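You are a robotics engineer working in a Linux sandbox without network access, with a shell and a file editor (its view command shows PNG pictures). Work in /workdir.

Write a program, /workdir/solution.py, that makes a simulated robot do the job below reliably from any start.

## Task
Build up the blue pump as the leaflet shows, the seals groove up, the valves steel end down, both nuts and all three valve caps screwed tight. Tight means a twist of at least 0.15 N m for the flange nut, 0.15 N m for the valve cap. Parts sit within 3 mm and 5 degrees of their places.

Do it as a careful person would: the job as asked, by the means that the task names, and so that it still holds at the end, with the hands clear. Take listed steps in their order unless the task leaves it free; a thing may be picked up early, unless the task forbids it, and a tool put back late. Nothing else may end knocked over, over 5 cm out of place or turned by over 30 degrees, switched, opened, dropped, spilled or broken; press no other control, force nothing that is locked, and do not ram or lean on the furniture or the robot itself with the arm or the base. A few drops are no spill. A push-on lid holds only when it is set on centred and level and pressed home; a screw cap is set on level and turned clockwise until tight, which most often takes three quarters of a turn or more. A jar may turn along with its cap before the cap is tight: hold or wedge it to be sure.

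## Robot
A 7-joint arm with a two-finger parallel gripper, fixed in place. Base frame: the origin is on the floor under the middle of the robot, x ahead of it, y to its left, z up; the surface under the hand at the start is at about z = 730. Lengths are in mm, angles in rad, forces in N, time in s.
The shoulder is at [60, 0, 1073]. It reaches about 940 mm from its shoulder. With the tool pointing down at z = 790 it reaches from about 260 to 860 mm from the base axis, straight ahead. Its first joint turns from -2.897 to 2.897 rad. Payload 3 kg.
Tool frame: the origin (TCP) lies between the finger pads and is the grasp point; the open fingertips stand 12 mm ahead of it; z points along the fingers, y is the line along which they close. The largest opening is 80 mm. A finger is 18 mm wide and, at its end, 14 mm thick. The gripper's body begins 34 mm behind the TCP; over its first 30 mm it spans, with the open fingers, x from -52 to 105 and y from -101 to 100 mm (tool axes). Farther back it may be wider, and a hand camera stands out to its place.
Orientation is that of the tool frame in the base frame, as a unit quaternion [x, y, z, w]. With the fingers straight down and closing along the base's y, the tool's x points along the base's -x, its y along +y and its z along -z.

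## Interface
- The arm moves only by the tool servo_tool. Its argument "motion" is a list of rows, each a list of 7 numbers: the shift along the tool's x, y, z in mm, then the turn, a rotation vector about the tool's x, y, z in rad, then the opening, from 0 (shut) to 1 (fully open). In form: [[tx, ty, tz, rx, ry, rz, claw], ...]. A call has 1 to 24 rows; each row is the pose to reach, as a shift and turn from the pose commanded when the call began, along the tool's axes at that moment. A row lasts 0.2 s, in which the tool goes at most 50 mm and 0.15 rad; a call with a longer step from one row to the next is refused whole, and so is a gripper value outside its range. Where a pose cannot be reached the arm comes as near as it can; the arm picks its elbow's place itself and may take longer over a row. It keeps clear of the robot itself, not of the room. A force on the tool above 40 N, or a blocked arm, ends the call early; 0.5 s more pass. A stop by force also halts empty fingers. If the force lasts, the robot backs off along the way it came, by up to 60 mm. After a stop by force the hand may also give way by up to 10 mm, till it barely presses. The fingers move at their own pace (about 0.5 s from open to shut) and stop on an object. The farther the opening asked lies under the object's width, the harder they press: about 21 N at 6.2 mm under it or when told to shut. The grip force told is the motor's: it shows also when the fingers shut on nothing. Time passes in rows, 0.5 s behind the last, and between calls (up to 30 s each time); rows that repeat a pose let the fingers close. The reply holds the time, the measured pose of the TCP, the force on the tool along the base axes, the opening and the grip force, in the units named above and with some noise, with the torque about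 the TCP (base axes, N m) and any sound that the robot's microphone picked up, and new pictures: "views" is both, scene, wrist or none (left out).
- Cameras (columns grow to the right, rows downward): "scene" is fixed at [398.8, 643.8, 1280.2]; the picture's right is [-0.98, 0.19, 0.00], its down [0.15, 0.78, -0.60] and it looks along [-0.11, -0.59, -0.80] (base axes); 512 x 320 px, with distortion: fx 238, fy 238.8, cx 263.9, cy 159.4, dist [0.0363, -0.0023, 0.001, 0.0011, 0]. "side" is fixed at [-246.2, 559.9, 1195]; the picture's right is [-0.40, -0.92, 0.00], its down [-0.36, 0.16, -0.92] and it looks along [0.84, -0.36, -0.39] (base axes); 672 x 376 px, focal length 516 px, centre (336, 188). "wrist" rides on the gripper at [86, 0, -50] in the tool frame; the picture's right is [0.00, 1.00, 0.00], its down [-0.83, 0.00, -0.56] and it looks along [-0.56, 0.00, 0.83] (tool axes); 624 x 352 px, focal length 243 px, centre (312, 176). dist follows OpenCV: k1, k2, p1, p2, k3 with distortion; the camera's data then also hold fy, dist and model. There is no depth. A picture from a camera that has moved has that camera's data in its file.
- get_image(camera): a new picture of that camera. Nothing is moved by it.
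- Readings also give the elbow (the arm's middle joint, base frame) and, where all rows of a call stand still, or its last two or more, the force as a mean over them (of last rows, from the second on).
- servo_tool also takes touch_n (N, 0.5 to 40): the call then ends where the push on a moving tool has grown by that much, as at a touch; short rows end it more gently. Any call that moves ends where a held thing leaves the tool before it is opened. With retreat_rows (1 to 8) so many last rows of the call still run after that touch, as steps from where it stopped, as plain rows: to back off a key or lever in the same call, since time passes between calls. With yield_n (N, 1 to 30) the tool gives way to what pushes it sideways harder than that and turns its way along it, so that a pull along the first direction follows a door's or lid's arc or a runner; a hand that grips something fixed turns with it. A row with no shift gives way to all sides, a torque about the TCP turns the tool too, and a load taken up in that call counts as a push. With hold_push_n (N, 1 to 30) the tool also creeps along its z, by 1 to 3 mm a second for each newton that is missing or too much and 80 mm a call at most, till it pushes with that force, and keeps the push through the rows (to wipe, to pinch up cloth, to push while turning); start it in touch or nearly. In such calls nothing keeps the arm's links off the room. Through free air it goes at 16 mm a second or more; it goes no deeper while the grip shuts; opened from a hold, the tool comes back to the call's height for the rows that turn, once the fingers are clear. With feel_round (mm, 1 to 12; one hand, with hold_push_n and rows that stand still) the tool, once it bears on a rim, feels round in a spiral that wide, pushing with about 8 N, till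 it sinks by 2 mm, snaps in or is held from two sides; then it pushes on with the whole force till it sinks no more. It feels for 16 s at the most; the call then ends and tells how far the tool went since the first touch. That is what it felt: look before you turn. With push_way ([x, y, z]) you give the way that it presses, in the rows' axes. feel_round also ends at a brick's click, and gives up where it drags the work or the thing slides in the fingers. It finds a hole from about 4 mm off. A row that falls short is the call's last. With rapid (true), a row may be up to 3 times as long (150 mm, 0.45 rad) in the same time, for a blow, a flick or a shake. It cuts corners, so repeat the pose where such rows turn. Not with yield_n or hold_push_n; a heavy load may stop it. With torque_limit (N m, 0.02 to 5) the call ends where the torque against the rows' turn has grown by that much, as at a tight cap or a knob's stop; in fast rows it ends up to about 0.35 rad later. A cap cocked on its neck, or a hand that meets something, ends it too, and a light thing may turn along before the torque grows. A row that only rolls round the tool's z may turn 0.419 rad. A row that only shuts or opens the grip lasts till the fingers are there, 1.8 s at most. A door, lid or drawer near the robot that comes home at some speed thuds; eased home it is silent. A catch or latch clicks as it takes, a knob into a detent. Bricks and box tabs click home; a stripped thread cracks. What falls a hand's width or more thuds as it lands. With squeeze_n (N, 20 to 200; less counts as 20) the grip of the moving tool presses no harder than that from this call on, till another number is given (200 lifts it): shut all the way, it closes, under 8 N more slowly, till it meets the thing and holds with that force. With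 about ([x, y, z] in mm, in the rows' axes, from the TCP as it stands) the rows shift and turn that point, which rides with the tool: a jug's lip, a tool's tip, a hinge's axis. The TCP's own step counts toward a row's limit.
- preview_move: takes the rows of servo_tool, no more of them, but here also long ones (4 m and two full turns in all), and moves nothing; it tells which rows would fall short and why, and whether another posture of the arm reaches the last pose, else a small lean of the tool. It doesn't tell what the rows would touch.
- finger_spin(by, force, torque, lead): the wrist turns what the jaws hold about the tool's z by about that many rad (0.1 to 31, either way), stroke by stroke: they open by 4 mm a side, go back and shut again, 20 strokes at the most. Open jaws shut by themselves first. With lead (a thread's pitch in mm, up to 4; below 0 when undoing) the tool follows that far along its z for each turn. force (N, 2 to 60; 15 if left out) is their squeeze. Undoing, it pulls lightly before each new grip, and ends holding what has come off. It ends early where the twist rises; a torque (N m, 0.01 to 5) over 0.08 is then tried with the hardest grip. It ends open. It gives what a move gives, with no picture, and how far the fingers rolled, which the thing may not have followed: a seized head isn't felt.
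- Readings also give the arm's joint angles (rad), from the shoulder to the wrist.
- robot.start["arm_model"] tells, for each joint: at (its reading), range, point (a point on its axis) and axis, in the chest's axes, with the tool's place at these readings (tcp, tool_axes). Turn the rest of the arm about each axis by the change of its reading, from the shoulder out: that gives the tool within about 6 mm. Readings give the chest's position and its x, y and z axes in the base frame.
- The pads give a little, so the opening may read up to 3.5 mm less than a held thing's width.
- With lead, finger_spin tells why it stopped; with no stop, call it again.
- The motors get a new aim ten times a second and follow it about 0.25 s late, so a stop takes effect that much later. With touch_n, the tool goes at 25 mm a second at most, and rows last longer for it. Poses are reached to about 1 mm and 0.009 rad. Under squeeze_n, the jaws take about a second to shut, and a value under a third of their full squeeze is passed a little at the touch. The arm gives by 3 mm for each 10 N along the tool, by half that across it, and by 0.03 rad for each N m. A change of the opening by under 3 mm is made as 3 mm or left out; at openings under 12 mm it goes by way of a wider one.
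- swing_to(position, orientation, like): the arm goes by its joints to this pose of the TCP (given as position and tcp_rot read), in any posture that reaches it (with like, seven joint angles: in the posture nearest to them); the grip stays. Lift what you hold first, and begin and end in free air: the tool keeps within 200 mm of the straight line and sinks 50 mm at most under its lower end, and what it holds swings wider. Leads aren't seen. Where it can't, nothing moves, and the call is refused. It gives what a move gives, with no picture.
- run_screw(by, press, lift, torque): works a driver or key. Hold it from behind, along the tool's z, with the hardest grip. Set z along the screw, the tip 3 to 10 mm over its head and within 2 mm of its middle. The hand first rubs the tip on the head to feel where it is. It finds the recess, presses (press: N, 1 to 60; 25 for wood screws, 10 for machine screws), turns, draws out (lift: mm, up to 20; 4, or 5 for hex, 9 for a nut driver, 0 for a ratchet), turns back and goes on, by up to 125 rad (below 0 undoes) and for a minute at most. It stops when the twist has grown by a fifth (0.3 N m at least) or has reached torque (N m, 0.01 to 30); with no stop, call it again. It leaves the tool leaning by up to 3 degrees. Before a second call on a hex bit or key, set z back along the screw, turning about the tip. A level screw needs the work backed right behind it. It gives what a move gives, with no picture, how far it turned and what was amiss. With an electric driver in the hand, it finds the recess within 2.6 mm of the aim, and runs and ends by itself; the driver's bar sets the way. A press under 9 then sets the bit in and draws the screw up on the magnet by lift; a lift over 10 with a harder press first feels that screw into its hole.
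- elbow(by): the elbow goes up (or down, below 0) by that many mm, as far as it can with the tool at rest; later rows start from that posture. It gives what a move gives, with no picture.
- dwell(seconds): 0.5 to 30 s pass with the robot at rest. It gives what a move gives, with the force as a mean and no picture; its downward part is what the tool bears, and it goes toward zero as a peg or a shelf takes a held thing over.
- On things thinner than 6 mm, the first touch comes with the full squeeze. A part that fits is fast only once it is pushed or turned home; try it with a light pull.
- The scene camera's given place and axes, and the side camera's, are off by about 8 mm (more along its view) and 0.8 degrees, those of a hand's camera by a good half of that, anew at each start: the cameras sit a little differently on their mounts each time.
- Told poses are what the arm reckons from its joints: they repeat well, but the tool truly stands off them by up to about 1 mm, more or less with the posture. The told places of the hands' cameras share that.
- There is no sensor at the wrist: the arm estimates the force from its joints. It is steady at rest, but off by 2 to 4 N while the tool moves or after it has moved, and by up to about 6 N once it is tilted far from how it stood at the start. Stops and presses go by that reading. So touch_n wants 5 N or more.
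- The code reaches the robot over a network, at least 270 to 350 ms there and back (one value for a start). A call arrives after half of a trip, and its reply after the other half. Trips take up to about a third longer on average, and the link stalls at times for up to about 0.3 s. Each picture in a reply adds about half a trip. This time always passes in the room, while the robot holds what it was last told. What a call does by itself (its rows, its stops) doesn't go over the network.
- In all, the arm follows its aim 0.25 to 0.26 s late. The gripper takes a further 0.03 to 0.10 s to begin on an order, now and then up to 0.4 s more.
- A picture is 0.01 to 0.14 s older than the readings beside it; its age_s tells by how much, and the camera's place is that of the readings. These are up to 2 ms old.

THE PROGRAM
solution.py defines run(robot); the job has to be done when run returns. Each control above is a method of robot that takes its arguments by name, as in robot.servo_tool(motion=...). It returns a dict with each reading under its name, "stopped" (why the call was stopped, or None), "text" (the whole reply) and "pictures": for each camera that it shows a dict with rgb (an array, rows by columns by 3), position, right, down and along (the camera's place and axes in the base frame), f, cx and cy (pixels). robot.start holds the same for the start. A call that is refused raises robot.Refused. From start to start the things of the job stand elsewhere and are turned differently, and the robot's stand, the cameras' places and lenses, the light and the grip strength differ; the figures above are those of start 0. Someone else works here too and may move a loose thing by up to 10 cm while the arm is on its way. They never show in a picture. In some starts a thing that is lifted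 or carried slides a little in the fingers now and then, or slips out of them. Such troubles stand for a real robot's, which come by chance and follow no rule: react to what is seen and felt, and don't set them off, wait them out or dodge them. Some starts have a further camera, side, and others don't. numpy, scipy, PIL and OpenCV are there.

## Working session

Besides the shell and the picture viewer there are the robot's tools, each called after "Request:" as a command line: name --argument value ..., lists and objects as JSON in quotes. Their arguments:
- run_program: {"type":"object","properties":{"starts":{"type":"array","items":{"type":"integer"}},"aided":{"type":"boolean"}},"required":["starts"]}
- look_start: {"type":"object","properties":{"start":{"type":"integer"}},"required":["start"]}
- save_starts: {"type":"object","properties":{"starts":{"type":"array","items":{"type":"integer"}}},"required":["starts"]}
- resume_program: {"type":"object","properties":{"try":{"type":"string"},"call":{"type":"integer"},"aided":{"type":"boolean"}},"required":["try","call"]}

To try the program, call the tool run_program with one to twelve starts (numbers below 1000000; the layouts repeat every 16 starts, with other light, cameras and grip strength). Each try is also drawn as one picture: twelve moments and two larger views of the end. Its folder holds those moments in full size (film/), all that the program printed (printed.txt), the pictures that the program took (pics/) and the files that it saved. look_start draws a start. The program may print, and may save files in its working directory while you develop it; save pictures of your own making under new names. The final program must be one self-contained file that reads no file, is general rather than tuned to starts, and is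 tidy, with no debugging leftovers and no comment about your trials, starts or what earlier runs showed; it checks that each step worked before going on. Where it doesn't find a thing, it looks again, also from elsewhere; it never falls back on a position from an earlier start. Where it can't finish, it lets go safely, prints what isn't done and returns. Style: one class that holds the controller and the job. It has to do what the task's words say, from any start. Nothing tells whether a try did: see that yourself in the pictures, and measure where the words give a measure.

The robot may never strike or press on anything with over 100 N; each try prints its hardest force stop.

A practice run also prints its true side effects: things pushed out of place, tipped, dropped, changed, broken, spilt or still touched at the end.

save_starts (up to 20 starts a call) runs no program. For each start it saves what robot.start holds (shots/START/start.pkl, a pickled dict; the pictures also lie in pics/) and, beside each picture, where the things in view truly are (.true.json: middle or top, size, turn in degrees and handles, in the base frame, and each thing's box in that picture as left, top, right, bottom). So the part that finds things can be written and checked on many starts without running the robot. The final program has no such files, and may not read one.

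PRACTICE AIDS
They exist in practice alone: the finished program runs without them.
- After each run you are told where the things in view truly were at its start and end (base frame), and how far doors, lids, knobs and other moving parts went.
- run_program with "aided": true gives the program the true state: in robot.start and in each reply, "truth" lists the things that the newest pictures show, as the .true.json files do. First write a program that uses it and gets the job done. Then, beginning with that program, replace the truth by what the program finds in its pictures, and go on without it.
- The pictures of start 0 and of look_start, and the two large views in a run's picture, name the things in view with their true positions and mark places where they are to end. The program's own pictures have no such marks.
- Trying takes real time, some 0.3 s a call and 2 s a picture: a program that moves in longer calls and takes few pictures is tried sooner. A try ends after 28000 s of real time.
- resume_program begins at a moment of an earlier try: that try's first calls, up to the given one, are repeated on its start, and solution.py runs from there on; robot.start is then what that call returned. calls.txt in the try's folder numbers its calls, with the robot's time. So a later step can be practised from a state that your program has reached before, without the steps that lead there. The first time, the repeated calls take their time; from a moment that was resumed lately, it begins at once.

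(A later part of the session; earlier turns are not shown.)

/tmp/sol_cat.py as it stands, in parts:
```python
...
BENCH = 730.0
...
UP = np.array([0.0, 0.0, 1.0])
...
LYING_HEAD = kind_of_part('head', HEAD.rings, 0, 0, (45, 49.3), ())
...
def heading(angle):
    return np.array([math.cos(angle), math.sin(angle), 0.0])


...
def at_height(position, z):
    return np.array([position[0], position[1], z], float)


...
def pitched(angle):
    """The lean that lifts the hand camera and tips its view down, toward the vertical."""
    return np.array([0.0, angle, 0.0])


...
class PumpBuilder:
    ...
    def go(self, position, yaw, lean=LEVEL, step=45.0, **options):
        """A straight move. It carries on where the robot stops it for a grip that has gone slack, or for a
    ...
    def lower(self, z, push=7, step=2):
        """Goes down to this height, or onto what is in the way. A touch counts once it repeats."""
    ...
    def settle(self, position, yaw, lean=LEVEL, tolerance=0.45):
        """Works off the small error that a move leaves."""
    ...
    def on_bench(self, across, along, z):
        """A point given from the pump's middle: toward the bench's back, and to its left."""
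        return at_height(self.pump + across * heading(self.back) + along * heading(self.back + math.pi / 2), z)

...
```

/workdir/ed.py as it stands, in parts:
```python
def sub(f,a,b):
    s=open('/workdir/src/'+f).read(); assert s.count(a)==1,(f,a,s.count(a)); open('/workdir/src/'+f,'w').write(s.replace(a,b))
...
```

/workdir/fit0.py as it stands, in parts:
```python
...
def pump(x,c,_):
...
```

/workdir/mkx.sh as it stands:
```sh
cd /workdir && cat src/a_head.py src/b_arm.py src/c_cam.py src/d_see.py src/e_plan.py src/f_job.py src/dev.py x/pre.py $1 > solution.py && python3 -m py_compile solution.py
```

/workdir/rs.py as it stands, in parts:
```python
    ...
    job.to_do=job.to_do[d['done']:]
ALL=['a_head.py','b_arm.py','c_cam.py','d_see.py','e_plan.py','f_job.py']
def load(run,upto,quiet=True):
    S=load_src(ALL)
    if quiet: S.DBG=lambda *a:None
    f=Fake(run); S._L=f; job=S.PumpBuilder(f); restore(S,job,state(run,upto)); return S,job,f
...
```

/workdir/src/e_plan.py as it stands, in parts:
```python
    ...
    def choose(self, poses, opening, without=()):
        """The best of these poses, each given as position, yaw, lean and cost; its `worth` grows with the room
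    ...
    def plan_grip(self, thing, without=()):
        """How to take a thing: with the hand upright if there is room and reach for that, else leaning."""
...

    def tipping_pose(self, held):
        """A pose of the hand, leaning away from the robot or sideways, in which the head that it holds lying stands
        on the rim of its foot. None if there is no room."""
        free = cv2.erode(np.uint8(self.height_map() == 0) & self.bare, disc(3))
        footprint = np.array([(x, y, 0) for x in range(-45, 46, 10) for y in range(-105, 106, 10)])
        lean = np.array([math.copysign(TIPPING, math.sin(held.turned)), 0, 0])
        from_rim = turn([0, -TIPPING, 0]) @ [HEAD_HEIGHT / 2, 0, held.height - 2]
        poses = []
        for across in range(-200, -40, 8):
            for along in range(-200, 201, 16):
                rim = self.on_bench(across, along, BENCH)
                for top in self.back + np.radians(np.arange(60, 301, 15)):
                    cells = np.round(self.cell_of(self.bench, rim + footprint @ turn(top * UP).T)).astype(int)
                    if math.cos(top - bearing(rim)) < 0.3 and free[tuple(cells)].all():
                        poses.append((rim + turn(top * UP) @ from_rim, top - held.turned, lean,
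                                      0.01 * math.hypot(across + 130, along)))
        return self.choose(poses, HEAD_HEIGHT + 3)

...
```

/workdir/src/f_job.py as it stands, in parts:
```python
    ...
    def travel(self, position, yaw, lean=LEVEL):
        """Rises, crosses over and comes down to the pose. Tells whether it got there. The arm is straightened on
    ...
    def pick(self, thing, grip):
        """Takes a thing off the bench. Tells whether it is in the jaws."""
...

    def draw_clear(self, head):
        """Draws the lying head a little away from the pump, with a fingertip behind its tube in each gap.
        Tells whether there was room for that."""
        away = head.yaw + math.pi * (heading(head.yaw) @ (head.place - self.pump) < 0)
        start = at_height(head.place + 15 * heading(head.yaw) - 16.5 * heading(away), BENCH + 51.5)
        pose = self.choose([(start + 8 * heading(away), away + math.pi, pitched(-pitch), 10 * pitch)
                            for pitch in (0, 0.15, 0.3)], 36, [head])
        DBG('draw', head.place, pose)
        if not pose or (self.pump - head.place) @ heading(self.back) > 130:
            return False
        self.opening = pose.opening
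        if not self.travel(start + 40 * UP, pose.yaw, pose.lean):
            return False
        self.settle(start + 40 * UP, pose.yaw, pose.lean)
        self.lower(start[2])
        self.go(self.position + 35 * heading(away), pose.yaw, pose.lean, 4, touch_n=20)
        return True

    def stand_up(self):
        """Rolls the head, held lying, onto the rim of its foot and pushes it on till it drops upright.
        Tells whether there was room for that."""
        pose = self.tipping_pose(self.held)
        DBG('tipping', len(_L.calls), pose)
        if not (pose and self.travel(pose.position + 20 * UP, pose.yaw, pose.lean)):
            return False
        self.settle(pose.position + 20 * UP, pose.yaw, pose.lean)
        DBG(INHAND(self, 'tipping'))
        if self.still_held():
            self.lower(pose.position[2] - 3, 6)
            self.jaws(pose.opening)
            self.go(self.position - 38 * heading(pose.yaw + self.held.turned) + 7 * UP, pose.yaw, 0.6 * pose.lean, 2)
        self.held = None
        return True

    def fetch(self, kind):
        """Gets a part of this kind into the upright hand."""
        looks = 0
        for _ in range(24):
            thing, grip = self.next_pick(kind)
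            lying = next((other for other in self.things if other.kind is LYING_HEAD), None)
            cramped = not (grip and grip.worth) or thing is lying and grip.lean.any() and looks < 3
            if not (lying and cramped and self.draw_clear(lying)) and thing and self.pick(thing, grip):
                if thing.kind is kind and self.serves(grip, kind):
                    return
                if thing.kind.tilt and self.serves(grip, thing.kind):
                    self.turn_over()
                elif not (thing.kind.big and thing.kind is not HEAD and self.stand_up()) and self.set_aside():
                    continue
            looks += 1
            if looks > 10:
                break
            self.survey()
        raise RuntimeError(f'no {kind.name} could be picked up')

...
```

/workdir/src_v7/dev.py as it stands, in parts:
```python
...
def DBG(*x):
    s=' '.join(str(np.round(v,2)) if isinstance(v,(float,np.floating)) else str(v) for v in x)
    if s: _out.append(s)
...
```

View /workdir/runs/060_start139/film.png

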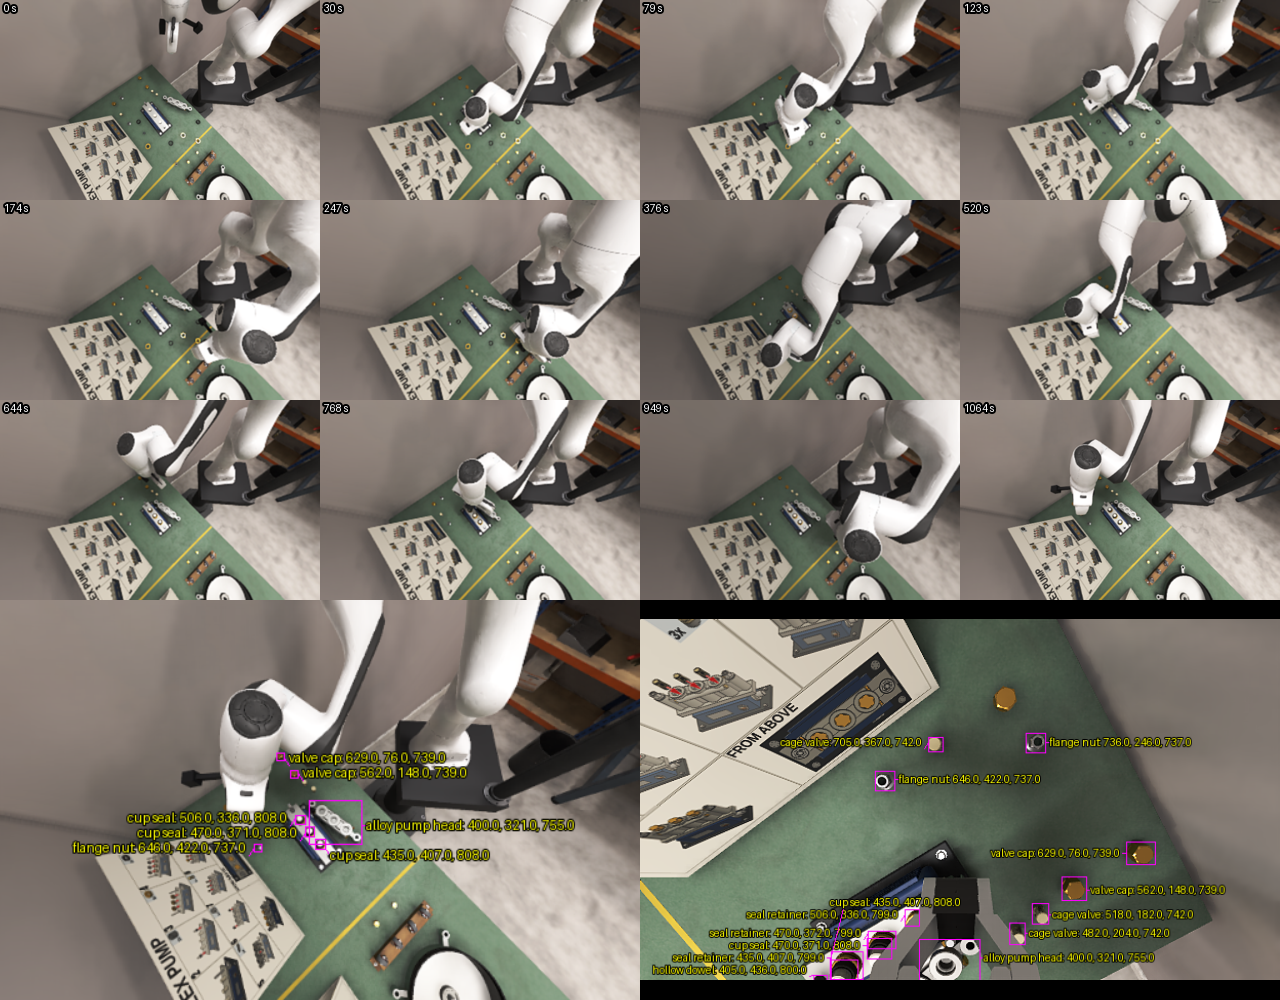

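```bash
cd /workdir && python3 - <<'E'
p='src/f_job.py'; s=open(p).read()
a=s.index("    def draw_clear(self, head):")
b=s.index("    def stand_up(self):")
new='''    def draw_clear(self, head):
        """Draws the head a little away from the pump. Tells whether there was room for that."""
        away = head.yaw + math.pi * (heading(head.yaw) @ (head.place - self.pump) < 0)
        pose = self.plan_draw(head, away)
        DBG('draw', head.place, head.yaw, pose)
        if not pose or (self.pump - head.place) @ heading(self.back) > 130:
            return False
        self.opening = pose.opening
        if not self.travel(pose.position + 40 * UP, pose.yaw, pose.lean):
            return False
        self.settle(pose.position + 40 * UP, pose.yaw, pose.lean)
        self.lower(pose.position[2])
        self.go(self.position + pose.stroke * heading(away), pose.yaw, pose.lean, 4, touch_n=20)
        return True

'''
s=s[:a]+new+s[b:]
s=s.replace('''            lying = next((other for other in self.things if other.kind is LYING_HEAD), None)
            cramped = not (grip and grip.worth) or thing is lying and grip.lean.any() and looks < 3
            if not (lying and cramped and self.draw_clear(lying)) and thing and self.pick(thing, grip):
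''','''            head = next((other for other in self.things if other.kind.big), None)
            cramped = not (grip and grip.worth) or thing.kind is LYING_HEAD and grip.lean.any() and looks < 3
            if not (head and cramped and self.draw_clear(head)) and thing and self.pick(thing, grip):
''')
open(p,'w').write(s)
from ed import *
sub('e_plan.py','''    def tipping_pose(self''','''    def plan_draw(self, head, away):
        """The pose from which the hand draws the head this way, and its `stroke`. A lying head gets a fingertip
        behind its tube in each gap; a standing one, if it cannot be gripped, the shut fingers behind an ear."""
        if head.kind is LYING_HEAD:
            start = at_height(head.place + 15 * heading(head.yaw) - 16.5 * heading(away), BENCH + 51.5)
            pose = self.choose([(start + 8 * heading(away), away + math.pi, pitched(-pitch), 10 * pitch)
                                for pitch in (0, 0.15, 0.3)], 36, [head])
            return pose and SimpleNamespace(**{**vars(pose), 'position': start, 'stroke': 35})
        grip, poses = self.plan_grip(head), []
        for end in (-95, 95) if not (grip and grip.worth) else ():
            for behind in (28, 32):
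                start = head.place + end * heading(away + math.pi / 2) - behind * heading(away) + 52 * UP
                poses += [(start, away + turned, pitched(pitch), 10 * abs(pitch) + 3 * abs(math.sin(turned)))
                          for turned in np.radians(np.arange(0, 360, 15)) for pitch in (0, -0.15, 0.15, -0.3, 0.3)]
        pose = self.choose(poses, 0)
        return pose and SimpleNamespace(**vars(pose), stroke=65)

    def tipping_pose(self''')
E
cat > t51.py <<'E'
from rs import *
import math
S,job,f=load('runs/060_start139',400)
head=[t for t in job.things if t.kind.big][0]
print(head.place,head.yaw-job.back,(head.place-job.pump)@S.heading(job.back))
job.things=[t for t in job.things if t.kind.grip_width]
for kind in (S.HEAD,S.FLIPPED_HEAD):
  head.kind=kind
  for along in (0,-40,70):
    for ang in (0,0.1,-0.2,0.4):
        row=''
        for gap in (0,6,12,20,30,45):
            across=-(52+max(20+50*abs(math.sin(ang)),12.5+92*abs(math.sin(ang)))+gap)
            head.place=job.on_bench(across,along,730); head.yaw=job.back+ang
            g=job.plan_grip(head); away=head.yaw+math.pi
            p=job.plan_draw(head,away)
            row+=f" {across:.0f}:"+('G%d'%g.worth if g else '--')+('/D%d'%p.worth if p else '/--')
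        print(along,ang,row)
E
python3 t51.py
```

```text
[399.66 321.35 730.  ] 0.20697069686750025 -85.15475817621137
0 0  -72:--/-- -78:--/-- -84:--/-- -92:G6/-- -102:G8/-- -117:G6/--
0 0.1  -77:--/-- -83:--/D0 -89:--/D6 -97:G6/-- -107:G8/-- -122:G10/--
0 -0.2  -83:--/D0 -89:--/D0 -95:G6/-- -103:G8/-- -113:G10/-- -128:G11/--
0 0.4  -100:G8/-- -106:G6/-- -112:G10/-- -120:G11/-- -130:G12/-- -145:G12/--
-40 0  -72:--/D0 -78:--/D0 -84:--/D0 -92:G6/-- -102:G8/-- -117:G8/--
-40 0.1  -77:--/-- -83:--/D0 -89:--/D0 -97:G6/-- -107:G8/-- -122:G8/--
-40 -0.2  -83:--/D0 -89:--/D6 -95:G6/-- -103:G8/-- -113:G8/-- -128:G11/--
-40 0.4  -100:G10/-- -106:G6/-- -112:G8/-- -120:G11/-- -130:G12/-- -145:G12/--
70 0  -72:--/D0 -78:--/D0 -84:--/D0 -92:--/D0 -102:G6/-- -117:G8/--
70 0.1  -77:--/D0 -83:--/D0 -89:--/D0 -97:--/D0 -107:G8/-- -122:G10/--
70 -0.2  -83:--/D0 -89:--/D0 -95:G6/-- -103:G8/-- -113:G10/-- -128:G11/--
70 0.4  -100:G6/-- -106:G6/-- -112:G10/-- -120:G10/-- -130:G12/-- -145:G12/--
0 0  -72:--/-- -78:--/-- -84:--/-- -92:G8/-- -102:G11/-- -117:G6/--
0 0.1  -77:--/-- -83:--/-- -89:G6/-- -97:G8/-- -107:G11/-- -122:G10/--
0 -0.2  -83:--/-- -89:G0/-- -95:G8/-- -103:G10/-- -113:G12/-- -128:G11/--
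0 0.4  -100:G6/-- -106:G6/-- -112:G8/-- -120:G11/-- -130:G12/-- -145:G12/--
-40 0  -72:--/-- -78:--/-- -84:--/-- -92:G8/-- -102:G11/-- -117:G8/--
-40 0.1  -77:--/-- -83:--/-- -89:G6/-- -97:G8/-- -107:G11/-- -122:G8/--
-40 -0.2  -83:--/-- -89:G0/-- -95:G8/-- -103:G11/-- -113:G8/-- -128:G11/--
-40 0.4  -100:G11/-- -106:G6/-- -112:G8/-- -120:G11/-- -130:G12/-- -145:G12/--
70 0  -72:--/-- -78:--/-- -84:--/-- -92:--/-- -102:G6/-- -117:G8/--
70 0.1  -77:--/-- -83:--/-- -89:--/-- -97:--/-- -107:G10/-- -122:G10/--
70 -0.2  -83:--/-- -89:G0/-- -95:G10/-- -103:G11/-- -113:G10/-- -128:G11/--
70 0.4  -100:G6/-- -106:G6/-- -112:G10/-- -120:G10/-- -130:G12/-- -145:G12/--
```

```bash
cd /workdir && cat mk.sh mkx.sh && wc -l src/*.py && ls runs | tail -5
```

```text
cd /workdir && cat src/a_head.py src/b_arm.py src/c_cam.py src/d_see.py src/e_plan.py src/f_job.py src/dev.py > solution.py && python3 -m py_compile solution.py
cd /workdir && cat src/a_head.py src/b_arm.py src/c_cam.py src/d_see.py src/e_plan.py src/f_job.py src/dev.py x/pre.py $1 > solution.py && python3 -m py_compile solution.py
  375 src/a_head.py
  116 src/b_arm.py
  250 src/c_cam.py
  295 src/d_see.py
   69 src/dev.py
  202 src/e_plan.py
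  494 src/f_job.py
   19 src/z_tmp.py
 1820 total
060_start135
060_start136
060_start137
060_start138
060_start139
```

```bash
cd /workdir && cat src/a_head.py src/b_arm.py
```

```text
"""Builds up the blue triplex pump: dowels, retainers, seals, head, nuts, valves and caps."""
import contextlib
import math
from types import SimpleNamespace

import cv2
import numpy as np
from scipy import ndimage
from scipy.spatial.transform import Rotation

# Lengths in mm, angles in rad. Heights are in the base frame.
BENCH = 730.0
PLATE = BENCH + 64               # the pump's face, which carries the plungers and the studs
PLUNGER_TOP = PLATE + 28
STUD_TOP = PLATE + 63
HEAD_HEIGHT = 49.0
HEAD_TOP = PLATE + HEAD_HEIGHT
VALVE_FOOT = 5.5                 # how high the valve's steel end reaches
PLUNGERS = (-50.0, 0.0, 50.0)    # places along the pump, from its middle
STUDS = (-92.0, 92.0)
TRAVEL = STUD_TOP + 48           # the TCP's height on the way, clear of the studs
FINGERTIP = 12.0                 # how far the fingertips stand ahead of the TCP
SHOULDER = np.array([60.0, 0.0, 1073.0])
REACH = (220, 703)               # between which distances from the shoulder the wrist moves freely
UP = np.array([0.0, 0.0, 1.0])
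LEVEL = np.zeros(3)
MOUNT_SLACK = np.array([8, 8, 12, 0.015, 0.015, 0.015, 0.004])    # how far the hand camera's data may be off


def kind_of_part(name, rings, bore, flats, grip, looks):
    """`rings` gives radius and height from the foot to the top. `grip` gives the TCP's height above the foot and
    the opening that the jaws read when they hold it. `looks` gives, against the mat, the ranges of the lightness
    and the warmth of its rim and of the lightness of its middle."""
    kind = SimpleNamespace(name=name, rings=rings, radius=rings[0][0], height=rings[-1][1], bore=bore, flats=flats,
                           grip_height=grip[0], grip_width=grip[1], looks=np.array(looks), big=name == 'head', tilt=0.0)
    kind.upright, kind.middle = kind, kind.height / 2
    return kind


DOWEL = kind_of_part('dowel', ((7.5, 0), (7.5, 12)), 5.3, 0, (14, 14), ((-0.7, 0.4), (-0.1, 0.4), (-3, -0.5)))
RETAINER = kind_of_part('retainer', ((16, 0), (16, 10)), 9.3, 0, (14, 31), ((-0.3, 2), (0.2, 2), (-3, -0.2)))
SEAL = kind_of_part('seal', ((14, 0), (14, 8)), 9.25, 0, (13.5, 26), ((-3, -0.7), (-0.1, 0.4), (-3, -0.2)))
NUT = kind_of_part('nut', ((12, 0), (12, 2.5), (9, 14)), 5, 17, (17, 16.2), ((-0.2, 0.7), (-0.1, 0.2), (-3, -0.5)))
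VALVE = kind_of_part('valve', ((8, 0), (7.9, 24)), 0, 0, (27, 14.6), ((0.55, 2), (0.15, 0.55), (0.5, 2)))
CAP = kind_of_part('cap', ((13, 0), (13, 19)), 0, 24, (20, 23.2), ((-0.3, 2), (0.6, 2), (-0.3, 2)))
HEAD = kind_of_part('head', ((27, 0), (27, HEAD_HEIGHT)), 0, 0, (41, 47.2), ())
LYING_HEAD = kind_of_part('head', HEAD.rings, 0, 0, (45, 49.3), ())
FLIPPED_HEAD = kind_of_part('head', HEAD.rings, 0, 0, (41, 39.2), ())
JET = kind_of_part('stray jet', ((7, 0), (9, 7), (9, 13), (6, 20)), 0, 0, (0, 0), ((-0.3, 2), (0.6, 2), (-0.5, 2)))
UNKNOWN = kind_of_part('unknown thing', ((17, 0), (17, 26)), 0, 0, (0, 0), ())


def middle_height(kind, tilt):
    """How high the middle of a part is when it touches the bench at this tilt."""
    return max(radius * math.sin(tilt) - (z - kind.height / 2) * math.cos(tilt) for radius, z in kind.rings)


def fallen(upright, *states):
    """The ways in which a part may lie after a fall, each given as tilt and grip width. A quarter turn takes each
    to the one before, its `then`. The yaw of a fallen thing is where its top points. The jaws take it `shift` off
    its middle, so that it hangs low after the turn and does not drop."""
    kinds = [upright]
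    for degrees, width in states:
        tilt = math.radians(degrees)
        middle = middle_height(upright, tilt)
        kinds.append(SimpleNamespace(
            name=upright.name, upright=upright, tilt=tilt, then=kinds[-1], middle=middle,
            radius=math.hypot(upright.radius, upright.height / 2 * math.sin(tilt)),
            height=middle + middle_height(upright, math.pi - tilt), flats=0, big=False, grip_height=16.3,
            grip_width=width, shift=3.5 * (degrees == 180)))
    return kinds[1:]


FALLEN = (*fallen(DOWEL, (90, 14)), *fallen(RETAINER, (90, 31)), *fallen(SEAL, (90, 26), (180, 26)),
          *fallen(NUT, (108, 20.5), (180, 20.5)), *fallen(VALVE, (90, 14.6), (180, 14.6)),
          *fallen(CAP, (90, 23.2), (180, 23.2)))
SMALL = (DOWEL, RETAINER, SEAL, NUT, VALVE, CAP)
TURNING = (0.9, -0.5)            # the pitches of the hand between which a fallen part is turned

# The drums of a part, each as radius, lower and upper end; and its bores at the foot and at the top.
SHAPES = {'dowel': ([(7.5, 0, 12)], (5.3, 5.3)),
          'retainer': ([(16, 0, 10)], (9.3, 9.3)),
          'seal': ([(14, 0, 8)], (9.25, 9.25)),
          'nut': ([(12, 0, 2.2), (8.5, 3, 13.5)], (5, 5)),
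          'valve': ([(8, 0, VALVE_FOOT), (7.9, VALVE_FOOT, 24)], (3.8, 0)),
          'cap': ([(10, 0, 4.5), (13, 4.5, 7), (12, 7, 18.5)], (8.3, 0))}

# What tells the ends of a part apart: the tone (lightness or warmth) that is higher on one ring than on another,
# by how much at least, and the two rings, each as radius and height.
MARKS = {'seal': (0, 0.2, (10, 8), (11.5, 8)), 'valve': (2, 0.0, (7.9, 21.5), (8, 2.7))}


def leaflet_step(kind, places, rim, release, seat, probe=0.0, push=8):
    """The part's foot meets `rim` where it is off its place, is let go at `release` and ends at `seat`.
    The fingertips, `probe` apart, then press on its top with the force `push`."""
    return SimpleNamespace(kind=kind, places=places, rim=rim, release=release, seat=seat, probe=probe, push=push)


STEPS = (leaflet_step(DOWEL, STUDS, STUD_TOP, PLATE + 22, PLATE, 12),
         leaflet_step(RETAINER, PLUNGERS, PLUNGER_TOP, PLATE + 10, PLATE, 20.5),
         leaflet_step(SEAL, PLUNGERS, PLUNGER_TOP, PLATE + 13, PLATE + RETAINER.height, 20.5, 13),
         leaflet_step(HEAD, (0.0,), STUD_TOP, PLATE, PLATE, 28, 15),
         leaflet_step(NUT, STUDS, STUD_TOP, STUD_TOP - 9, HEAD_TOP, 12),
         leaflet_step(VALVE, PLUNGERS, HEAD_TOP - 7, HEAD_TOP - 13, HEAD_TOP - 16),
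         leaflet_step(CAP, PLUNGERS, HEAD_TOP + 8, HEAD_TOP - 4, HEAD_TOP - 4.5))
TIPPING = 0.75                   # the roll at which the head nearly balances on the rim of its foot
THREAD_PITCH = 1.5
FLAT = math.pi / 3               # from one flat of a hexagon to the next
TIGHT = (0.3, 0.18)              # the twist that is asked for, and the least that will do, in N m
SEATED = 2.2                     # how high a part that is home may feel
SEARCH = ((0, 0), (-1.2, 0), (1.2, 0), (0, 1), (0, -1), (-1.2, 1), (1.2, 1), (-1.2, -1), (1.2, -1),
          (-2.5, 0), (2.5, 0), (-3.8, 0), (3.8, 0))    # where a part is tried, along the tool's x and y


def turn(vector):
    return Rotation.from_rotvec(vector).as_matrix()


def heading(angle):
    return np.array([math.cos(angle), math.sin(angle), 0.0])


def bearing(position):
    """The direction in which the arm points to reach a place."""
    return math.atan2(position[1] - SHOULDER[1], position[0] - SHOULDER[0])


def wrap(angle):
    return (angle + math.pi) % (2 * math.pi) - math.pi


def at_height(position, z):
    return np.array([position[0], position[1], z], float)


def ramp(value, low, high):
    return np.clip((value - low) / (high - low), 0, 1)


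def blur(image, sigma):
    """A wide Gaussian blur, worked out at a quarter of the size."""
    small = cv2.resize(image, None, fx=0.25, fy=0.25, interpolation=cv2.INTER_AREA)
    return cv2.resize(cv2.GaussianBlur(small, (0, 0), sigma / 4), image.shape[1::-1])


def disc(radius):
    size = 2 * round(radius) + 1
    return cv2.getStructuringElement(cv2.MORPH_ELLIPSE, (size, size))


def box(half_x, half_y, low, high):
    return np.array([(x, y, z) for x in (-half_x, half_x) for y in (-half_y, half_y) for z in (low, high)], float)


def post(y, radius, low, high):
    return np.vstack([arc((0, y, z), radius, 10)[:, :3] for z in (low, high)])


def tool_axes(yaw, lean=LEVEL):
    """Fingers down and the hand camera looking toward `yaw`; `lean` rolls and pitches the hand from there."""
    return turn(yaw * UP) @ turn(lean) @ np.diag([-1.0, 1.0, -1.0])


def pitched(angle):
    """The lean that lifts the hand camera and tips its view down, toward the vertical."""
    return np.array([0.0, angle, 0.0])


def stretch(position, axes):
    """The distance from the shoulder to the wrist at this pose; 719 with the arm straight."""
    last_joint = position - 207 * axes[:, 2] - SHOULDER
    axial = last_joint @ axes[:, 2]
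    return math.hypot(math.sqrt(last_joint @ last_joint - axial ** 2) - 88, axial)


def wrist_overbend(position, axes):
    """By how much a hand that leans away from the robot takes the wrist past straight, where it may flip over."""
    straight = max(0, math.dist(position[:2], SHOULDER[:2]) - 360) / 800
    return max(0, axes[:, 2] @ heading(bearing(position)) - straight)


def wrist_points(position, axes):
    """Points on the underside of the wrist and the forearm at this pose."""
    last_joint = position - 207 * axes[:, 2]
    aside = np.cross(axes[:, 2], SHOULDER - last_joint)
    aside /= np.linalg.norm(aside)
    wrist = last_joint + 88 * np.cross(aside, axes[:, 2])
    inward = (SHOULDER - wrist) / np.linalg.norm(SHOULDER - wrist)
    a, b = np.meshgrid(np.arange(-120, 121, 12), np.arange(-36, 160, 12))
    return wrist + a.reshape(-1, 1) * aside + b.reshape(-1, 1) * inward - 58 * UP


def sheet(xs, ys, zs, spacing=6):
    """Points that fill these three spans."""
    spans = [np.linspace(*span, 1 + math.ceil((span[1] - span[0]) / spacing)) for span in (xs, ys, zs)]
    return np.stack(np.meshgrid(*spans), -1).reshape(-1, 3)


def hand_points(opening):
    """Points on the fingers, the gripper's body, its camera and the wrist, in the tool frame."""
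    finger = np.vstack([sheet((-9, 9), (opening / 2, opening / 2 + thick), (z, z), 5)
                        for thick, z in ((14, 12), (18, 2), (22, -8), (26, -18))])
    return np.vstack([
        finger, finger * [1, -1, 1], sheet((-22, 22), (-102, 102), (-34, -34)),
        sheet((-32, 32), (-60, 60), (-45, -45), 8), sheet((-26, 26), (-102, 102), (-115, -55), 30),
        sheet((-52, -30), (-15, 15), (-43, -43)), sheet((76, 110), (-15, 15), (-45, -45)),
        sheet((-52, 110), (-15, 15), (-84, -72), 15), *[arc((0, 0, z), 50, 16)[:, :3] for z in (-120, -170, -220)]])


def segment(a, b, count):
    """Points and tangents along a straight edge."""
    a, b = np.array(a, float), np.array(b, float)
    along = (np.arange(count)[:, None] + 0.5) / count
    return np.hstack([a + (b - a) * along, np.tile((b - a) / np.linalg.norm(b - a), (count, 1))])


def arc(centre, radius, count, middle=0.0, sweep=2 * math.pi):
    """Points and tangents along a level arc."""
    a = middle + sweep * ((np.arange(count) + 0.5) / count - 0.5)
    x, y, zero = np.cos(a), np.sin(a), np.zeros(count)
    return np.hstack([np.array(centre) + radius * np.stack([x, y, zero], 1), np.stack([-y, x, zero], 1)])


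def flanks(centre, radius, low, high, count, eye):
    """The two outline edges of an upright cylinder, as seen from `eye`."""
    toward = eye[:2] - centre
    facing = math.atan2(toward[1], toward[0])
    aside = math.acos(min(1.0, radius / np.linalg.norm(toward)))
    feet = [centre + radius * heading(facing + side)[:2] for side in (-aside, aside)]
    return np.vstack([segment((*foot, low), (*foot, high), count) for foot in feet])


def slab(half_x, half_y, low, high, eye, spacing=5.0):
    """The outline of a flat box: its lower edges on the sides that face `eye`, else its upper ones."""
    corners = [(half_x, -half_y), (half_x, half_y), (-half_x, half_y), (-half_x, -half_y)]
    facing = [eye[0] > half_x, eye[1] > half_y, eye[0] < -half_x, eye[1] < -half_y]
    edges = []
    for a, b, near in zip(corners, corners[1:] + corners[:1], facing):
        z = low if near else high
        edges.append(segment((*a, z), (*b, z), int(math.dist(a, b) / spacing)))
    return np.vstack(edges)


def unhidden(edges, eye, half_x, half_y, z):
    """Drops the edge points that a level rectangle at height z hides from `eye`."""
    share = (z - edges[:, 2]) / (eye[2] - edges[:, 2])
    crossing = edges[:, :2] + share[:, None] * (eye[:2] - edges[:, :2])
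    return edges[(share <= 0) | (abs(crossing[:, 0]) > half_x) | (abs(crossing[:, 1]) > half_y)]


def pump_edges(eye):
    """Edges of the bare pump; x across it, y along it, z above the bench."""
    base = unhidden(unhidden(slab(52, 112, 2, 6.7, eye), eye, 27, 109, 58), eye, 39, 88, 37)
    plungers = [arc((0, y, 90.6), 9, 24) for y in PLUNGERS]
    studs = [flanks(np.array([0, y]), 4.8, 71, 121, 10, eye) for y in STUDS]
    return np.vstack([base, slab(24.15, 106.1, 51.6, 63.9, eye), *plungers, *studs])


def head_edges(eye, bores=(12, 5.4)):
    """Edges on top of the head, in the same axes."""
    bosses = [arc((0, y, HEAD_HEIGHT), radius, 24) for y in PLUNGERS for radius in (20, bores[0])]
    ears = [arc((0, y, HEAD_HEIGHT), radius, 16) for y in STUDS for radius in (12.5, bores[1])]
    return np.vstack(bosses + ears)


def flipped_edges(eye):
    """Edges of the head upside down."""
    return head_edges(eye, (17, 8.4)) - [0, 0, 0.9, 0, 0, 0]


def lying_edges(eye):
    """Edges of the head on its side, its top toward x."""
    rims = [arc((0, y, z), radius, 9, math.pi, 2.2) for z in (0, HEAD_HEIGHT)
            for places, radius in ((PLUNGERS, 20), (STUDS, 12.5)) for y in places]
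    webs = [segment((x, side * y, 2), (x, side * y, 30), 5) for side in (-1, 1)
            for x, y in ((-9, 17.9), (-9, 32.1), (-9, 67.9), (-9, 83.3), (0, 104.5))]
    tube = [segment((-20, -60, z), (-20, 60, z), 24) for z in (33, 43)]
    edges, tipped = np.vstack(rims + webs + tube), turn([0, math.radians(85), 0])
    return np.hstack([(edges[:, :3] - HEAD_HEIGHT / 2 * UP) @ tipped.T + 23 * UP, edges[:, 3:] @ tipped.T])


def upright_pattern(across, along):
    """Weights that answer to the pale rings on top of the head."""
    boss, ear = [np.min([np.hypot(across, along - at) for at in places], 0) for places in (PLUNGERS, STUDS)]
    rings, holes, around = [zone / zone.sum() for zone in (
        (abs(boss - 16) < 4) | (abs(ear - 9) < 3.5), ear < 4.5,
        (abs(boss - 30) < 5) & (abs(across) > 25) | (abs(ear - 19) < 5) & (abs(along) > 78))]
    return rings - 0.3 * holes - 0.7 * around


def flipped_pattern(across, along):
    """Weights that answer to the thin rings of the head's foot."""
    boss, ear = [np.min([np.hypot(across, along - at) for at in places], 0) for places in (PLUNGERS, STUDS)]
    rings, beside = [zone / zone.sum() for zone in (
        (abs(boss - 18.2) < 1.8) | (abs(ear - 10.2) < 2),
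        (abs(abs(boss - 18.2) - 4.5) < 1.5) & (abs(across) > 8) | (ear < 6.5))]
    return rings - beside


def lying_pattern(across, along):
    """Weights that answer to the outline of the head on its side."""
    body, sides, ends = [zone / zone.sum() for zone in (
        (abs(across) < 22) & (abs(along) < 102), (abs(abs(across) - 33) < 6) & (abs(along) < 102),
        (abs(across) < 22) & (abs(abs(along) - 112) < 6))]
    return body - 0.5 * sides - 0.3 * ends


def hexagon(flats, z, start=0.0):
    corners = [at_height(flats / math.sqrt(3) * heading(start + k * FLAT), z) for k in range(7)]
    return np.vstack([segment(a, b, 7)[1:-1] for a, b in zip(corners, corners[1:])])


def part_edges(kind, eye):
    """Edges of an upright small part, from the middle of its foot."""
    top, facing = kind.rings[-1][0], math.atan2(eye[1], eye[0])
    edges = [hexagon(kind.flats, kind.height - 1.2) if kind.flats else arc((0, 0, kind.height - 0.6), top, 28)]
    if kind is not CAP:
        edges.append(arc((0, 0, VALVE_FOOT if kind is VALVE else 0.7), kind.radius, 14, facing, 2.8))
    if kind.bore:
        edges.append(arc((0, 0, kind.height - 0.4), kind.bore, 20))
    if not kind.flats and np.hypot(*eye[:2]) > 0.3 * eye[2]:
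        edges.append(flanks(np.zeros(2), kind.radius, kind.height / 4, kind.height - 1, 3, eye))
    return np.vstack(edges)


def drum_edges(kind, eye):
    """All edges of a small part, in its own frame; a hexagon lies on a flat."""
    part = kind.upright
    drums, bores = SHAPES[part.name]
    edges = [arc((0, 0, z), bore, 16) for bore, z in zip(bores, (0, part.height)) if bore]
    for radius, low, high in drums:
        if 2 * radius != part.flats:
            edges.append(arc((0, 0, low), radius, 24))
            if high - low > 5:
                edges += [arc((0, 0, high), radius, 24),
                          flanks(np.zeros(2), radius, low, high, round((high - low) / 2), eye)]
        elif not kind.tilt:
            edges.append(hexagon(part.flats, high))
        elif kind.tilt < math.pi:
            corners = [part.flats / math.sqrt(3) * heading((k + 0.5) * FLAT) for k in range(6)]
            edges += [hexagon(part.flats, high, FLAT / 2), *[segment(c + low * UP, c + high * UP, 4) for c in corners]]
    return np.vstack(edges)


def fallen_edges(kind, eye, edges=None):
    """The edges that `eye` sees of a small part as it lies, from the spot under its middle, its top toward x.
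    `edges`, in the part's own frame, narrows the choice."""
    axes = turn([0, kind.tilt, 0])
    foot = kind.middle * UP - kind.upright.height / 2 * axes[:, 2]
    eye = (eye - foot) @ axes
    edges = drum_edges(kind, eye) if edges is None else edges
    way = eye - edges[:, None, :3]
    rays = edges[:, None, :3] + np.arange(1, 30)[:, None] * way / np.linalg.norm(way, axis=2, keepdims=True)
    out, up = np.hypot(rays[..., 0], rays[..., 1]), rays[..., 2]
    hidden = [(out < radius - 0.3) & (up > low) & (up < high) for radius, low, high in SHAPES[kind.name][0]]
    edges = edges[~np.any(hidden, (0, 2))]
    return np.hstack([foot + edges[:, :3] @ axes.T, edges[:, 3:] @ axes.T])


def pump_solids():
    """Convex bodies that make up the bare pump."""
    return [box(52, 112, 0, 7), box(40, 92, 0, 48), box(25, 107, 0, 64), box(12, 122, 0, 45),
            *[post(y, 9.5, 64, 92) for y in PLUNGERS], *[post(y, 5.5, 64, 127) for y in STUDS]]


def head_solids(foot):
    return [box(25, 77, foot, foot + HEAD_HEIGHT), *[post(y, 13.5, foot, foot + HEAD_HEIGHT) for y in STUDS],
            box(9, 92, foot, foot + HEAD_HEIGHT)]


def solids_of(kind):
    """Convex bodies that make up a loose thing."""
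    if kind.big:
        return head_solids(0) if kind is HEAD else [box(26, 106, 0, HEAD_HEIGHT)]
    return [post(0, kind.radius + 1, 0, kind.height)]
class PumpBuilder:
    """Moves the arm, reads the pictures and does the job."""

    def __init__(self, robot):
        self.robot = robot
        self.note(robot.start)
        self.opening = self.width
        self.mount = np.zeros(7)     # the hand camera's error: shift, turn, focal length
        self.pump = None             # middle of the pump's foot
        self.back = None             # direction from the bench's front to its back
        self.mat = None              # colour of the mat
        self.bench = None            # grid over the bench, for the three maps that follow
        self.tape = None             # where the yellow lines run
        self.bare = None             # where nothing big stands on the mat
        self.fixed = None            # how tall the big things are
        self.things = []             # the loose things on the bench
        self.surveys = 0
        self.passed_over = []        # places at which a thing was taken for no part, once for each time
        self.failed = []             # grips that did not work
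        self.to_do = [(step, along) for step in STEPS for along in step.places]
        self.held = None
        self.head_on = False

    # ------------------------------------------------------------------ arm

    def note(self, reply):
        """Keeps the readings of a reply. Yaw is unwrapped to the range that the last joint allows."""
        self.stopped = reply.get('stopped') or ('out of reach' if 'out of reach' in reply.get('text', '') else '')
        self.position = np.array(reply['position'], float)
        self.axes = Rotation.from_quat(reply['tcp_rot']).as_matrix()
        self.width = reply['gripper_width']
        self.squeeze = reply['grasp_force']
        self.joints = reply['joint angles']
        pointing = self.axes[:, 2]
        tip = np.cross(-UP, pointing)
        tip *= math.acos(np.clip(-pointing[2], -1, 1)) / max(np.linalg.norm(tip), 1e-9)
        looking = -(turn(-tip) @ self.axes)[:, 0]
        self.yaw = self.unwrap(math.atan2(looking[1], looking[0]), self.position)
        self.lean = tip @ turn(self.yaw * UP)
        return reply

    @staticmethod
    def unwrap(yaw, position):
        middle = bearing(position) + 0.79
        return middle + wrap(yaw - middle)

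    def rows(self, poses, origin):
        """Poses in the base frame as rows of a call that begins at the pose `origin`."""
        position, axes = origin
        return [[*map(float, axes.T @ (p - position)), *map(float, Rotation.from_matrix(axes.T @ r).as_rotvec()),
                 float(np.clip(self.opening / 80, 0, 1))] for p, r in poses]

    def follow(self, poses, **options):
        """Runs through the poses. Tells whether it got to the last one without a stop."""
        origin = self.position, self.axes
        for first in range(0, len(poses), 20):
            chunk = poses[first:first + 20]
            self.note(self.robot.servo_tool(motion=self.rows(chunk, origin), views='none', **options))
            if self.stopped:
                return False
            origin = chunk[-1]
        return True

    @staticmethod
    def line(start, end, step):
        """Poses between two stations, each given as position, yaw and lean. The lean does not swing round with the
        yaw, since that may flip the wrist over."""
        (p0, yaw0, lean0), (p1, yaw1, lean1) = start, end
        tip0, tip1 = turn(yaw0 * UP) @ lean0, turn(yaw1 * UP) @ lean1
        swing = abs(yaw1 - yaw0) + np.linalg.norm(tip1 - tip0)
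        count = max(1, math.ceil(np.linalg.norm(p1 - p0) / step), math.ceil(swing / 0.135))
        return [(p0 + (p1 - p0) * t, turn(tip0 + (tip1 - tip0) * t) @ tool_axes(yaw0 + (yaw1 - yaw0) * t))
                for t in np.arange(1, count + 1) / count]

    def go(self, position, yaw, lean=LEVEL, step=45.0, **options):
        """A straight move. It carries on where the robot stops it for a grip that has gone slack, or for a
        posture out of which the arm is still working its way."""
        end = np.array(position, float), self.unwrap(yaw, position), lean
        for _ in range(12):
            before = self.position
            self.follow(self.line((self.position, self.yaw, self.lean), end, step), **options)
            working_free = 'reach' in self.stopped and math.dist(before, self.position) > 4
            if not (working_free or 'left the tool' in self.stopped):
                break
        return not self.stopped

    def to_height(self, z, step, **options):
        return self.go(at_height(self.position, z), self.yaw, self.lean, step, **options)

    def lower(self, z, push=7, step=2):
        """Goes down to this height, or onto what is in the way. A touch counts once it repeats."""
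        for _ in range(6):
            before = self.position[2]
            self.to_height(z, step, touch_n=push)
            DBG('   lower', self.position[2] - z, bool(self.stopped), _L.calls[-1][2]['wrist_force'])
            if not z + 1 < self.position[2] < before - 1:
                return

    def settle(self, position, yaw, lean=LEVEL, tolerance=0.45):
        """Works off the small error that a move leaves."""
        axes = tool_axes(yaw, lean)
        for _ in range(5):
            off = position - self.position
            twist = Rotation.from_matrix(axes @ self.axes.T).as_rotvec()
            if np.linalg.norm(off[:2]) < tolerance and abs(off[2]) < 0.8 and np.linalg.norm(twist) < 0.009:
                return
            gain = min(0.7, 30 / np.linalg.norm(off), 0.1 / max(np.linalg.norm(twist), 1e-9))
            self.follow([(self.position + gain * off, turn(gain * twist) @ self.axes)])

    def stay(self, rows):
        self.follow([(self.position, self.axes)] * rows)

    def jaws(self, opening):
        self.opening = opening
        self.stay(3)
```

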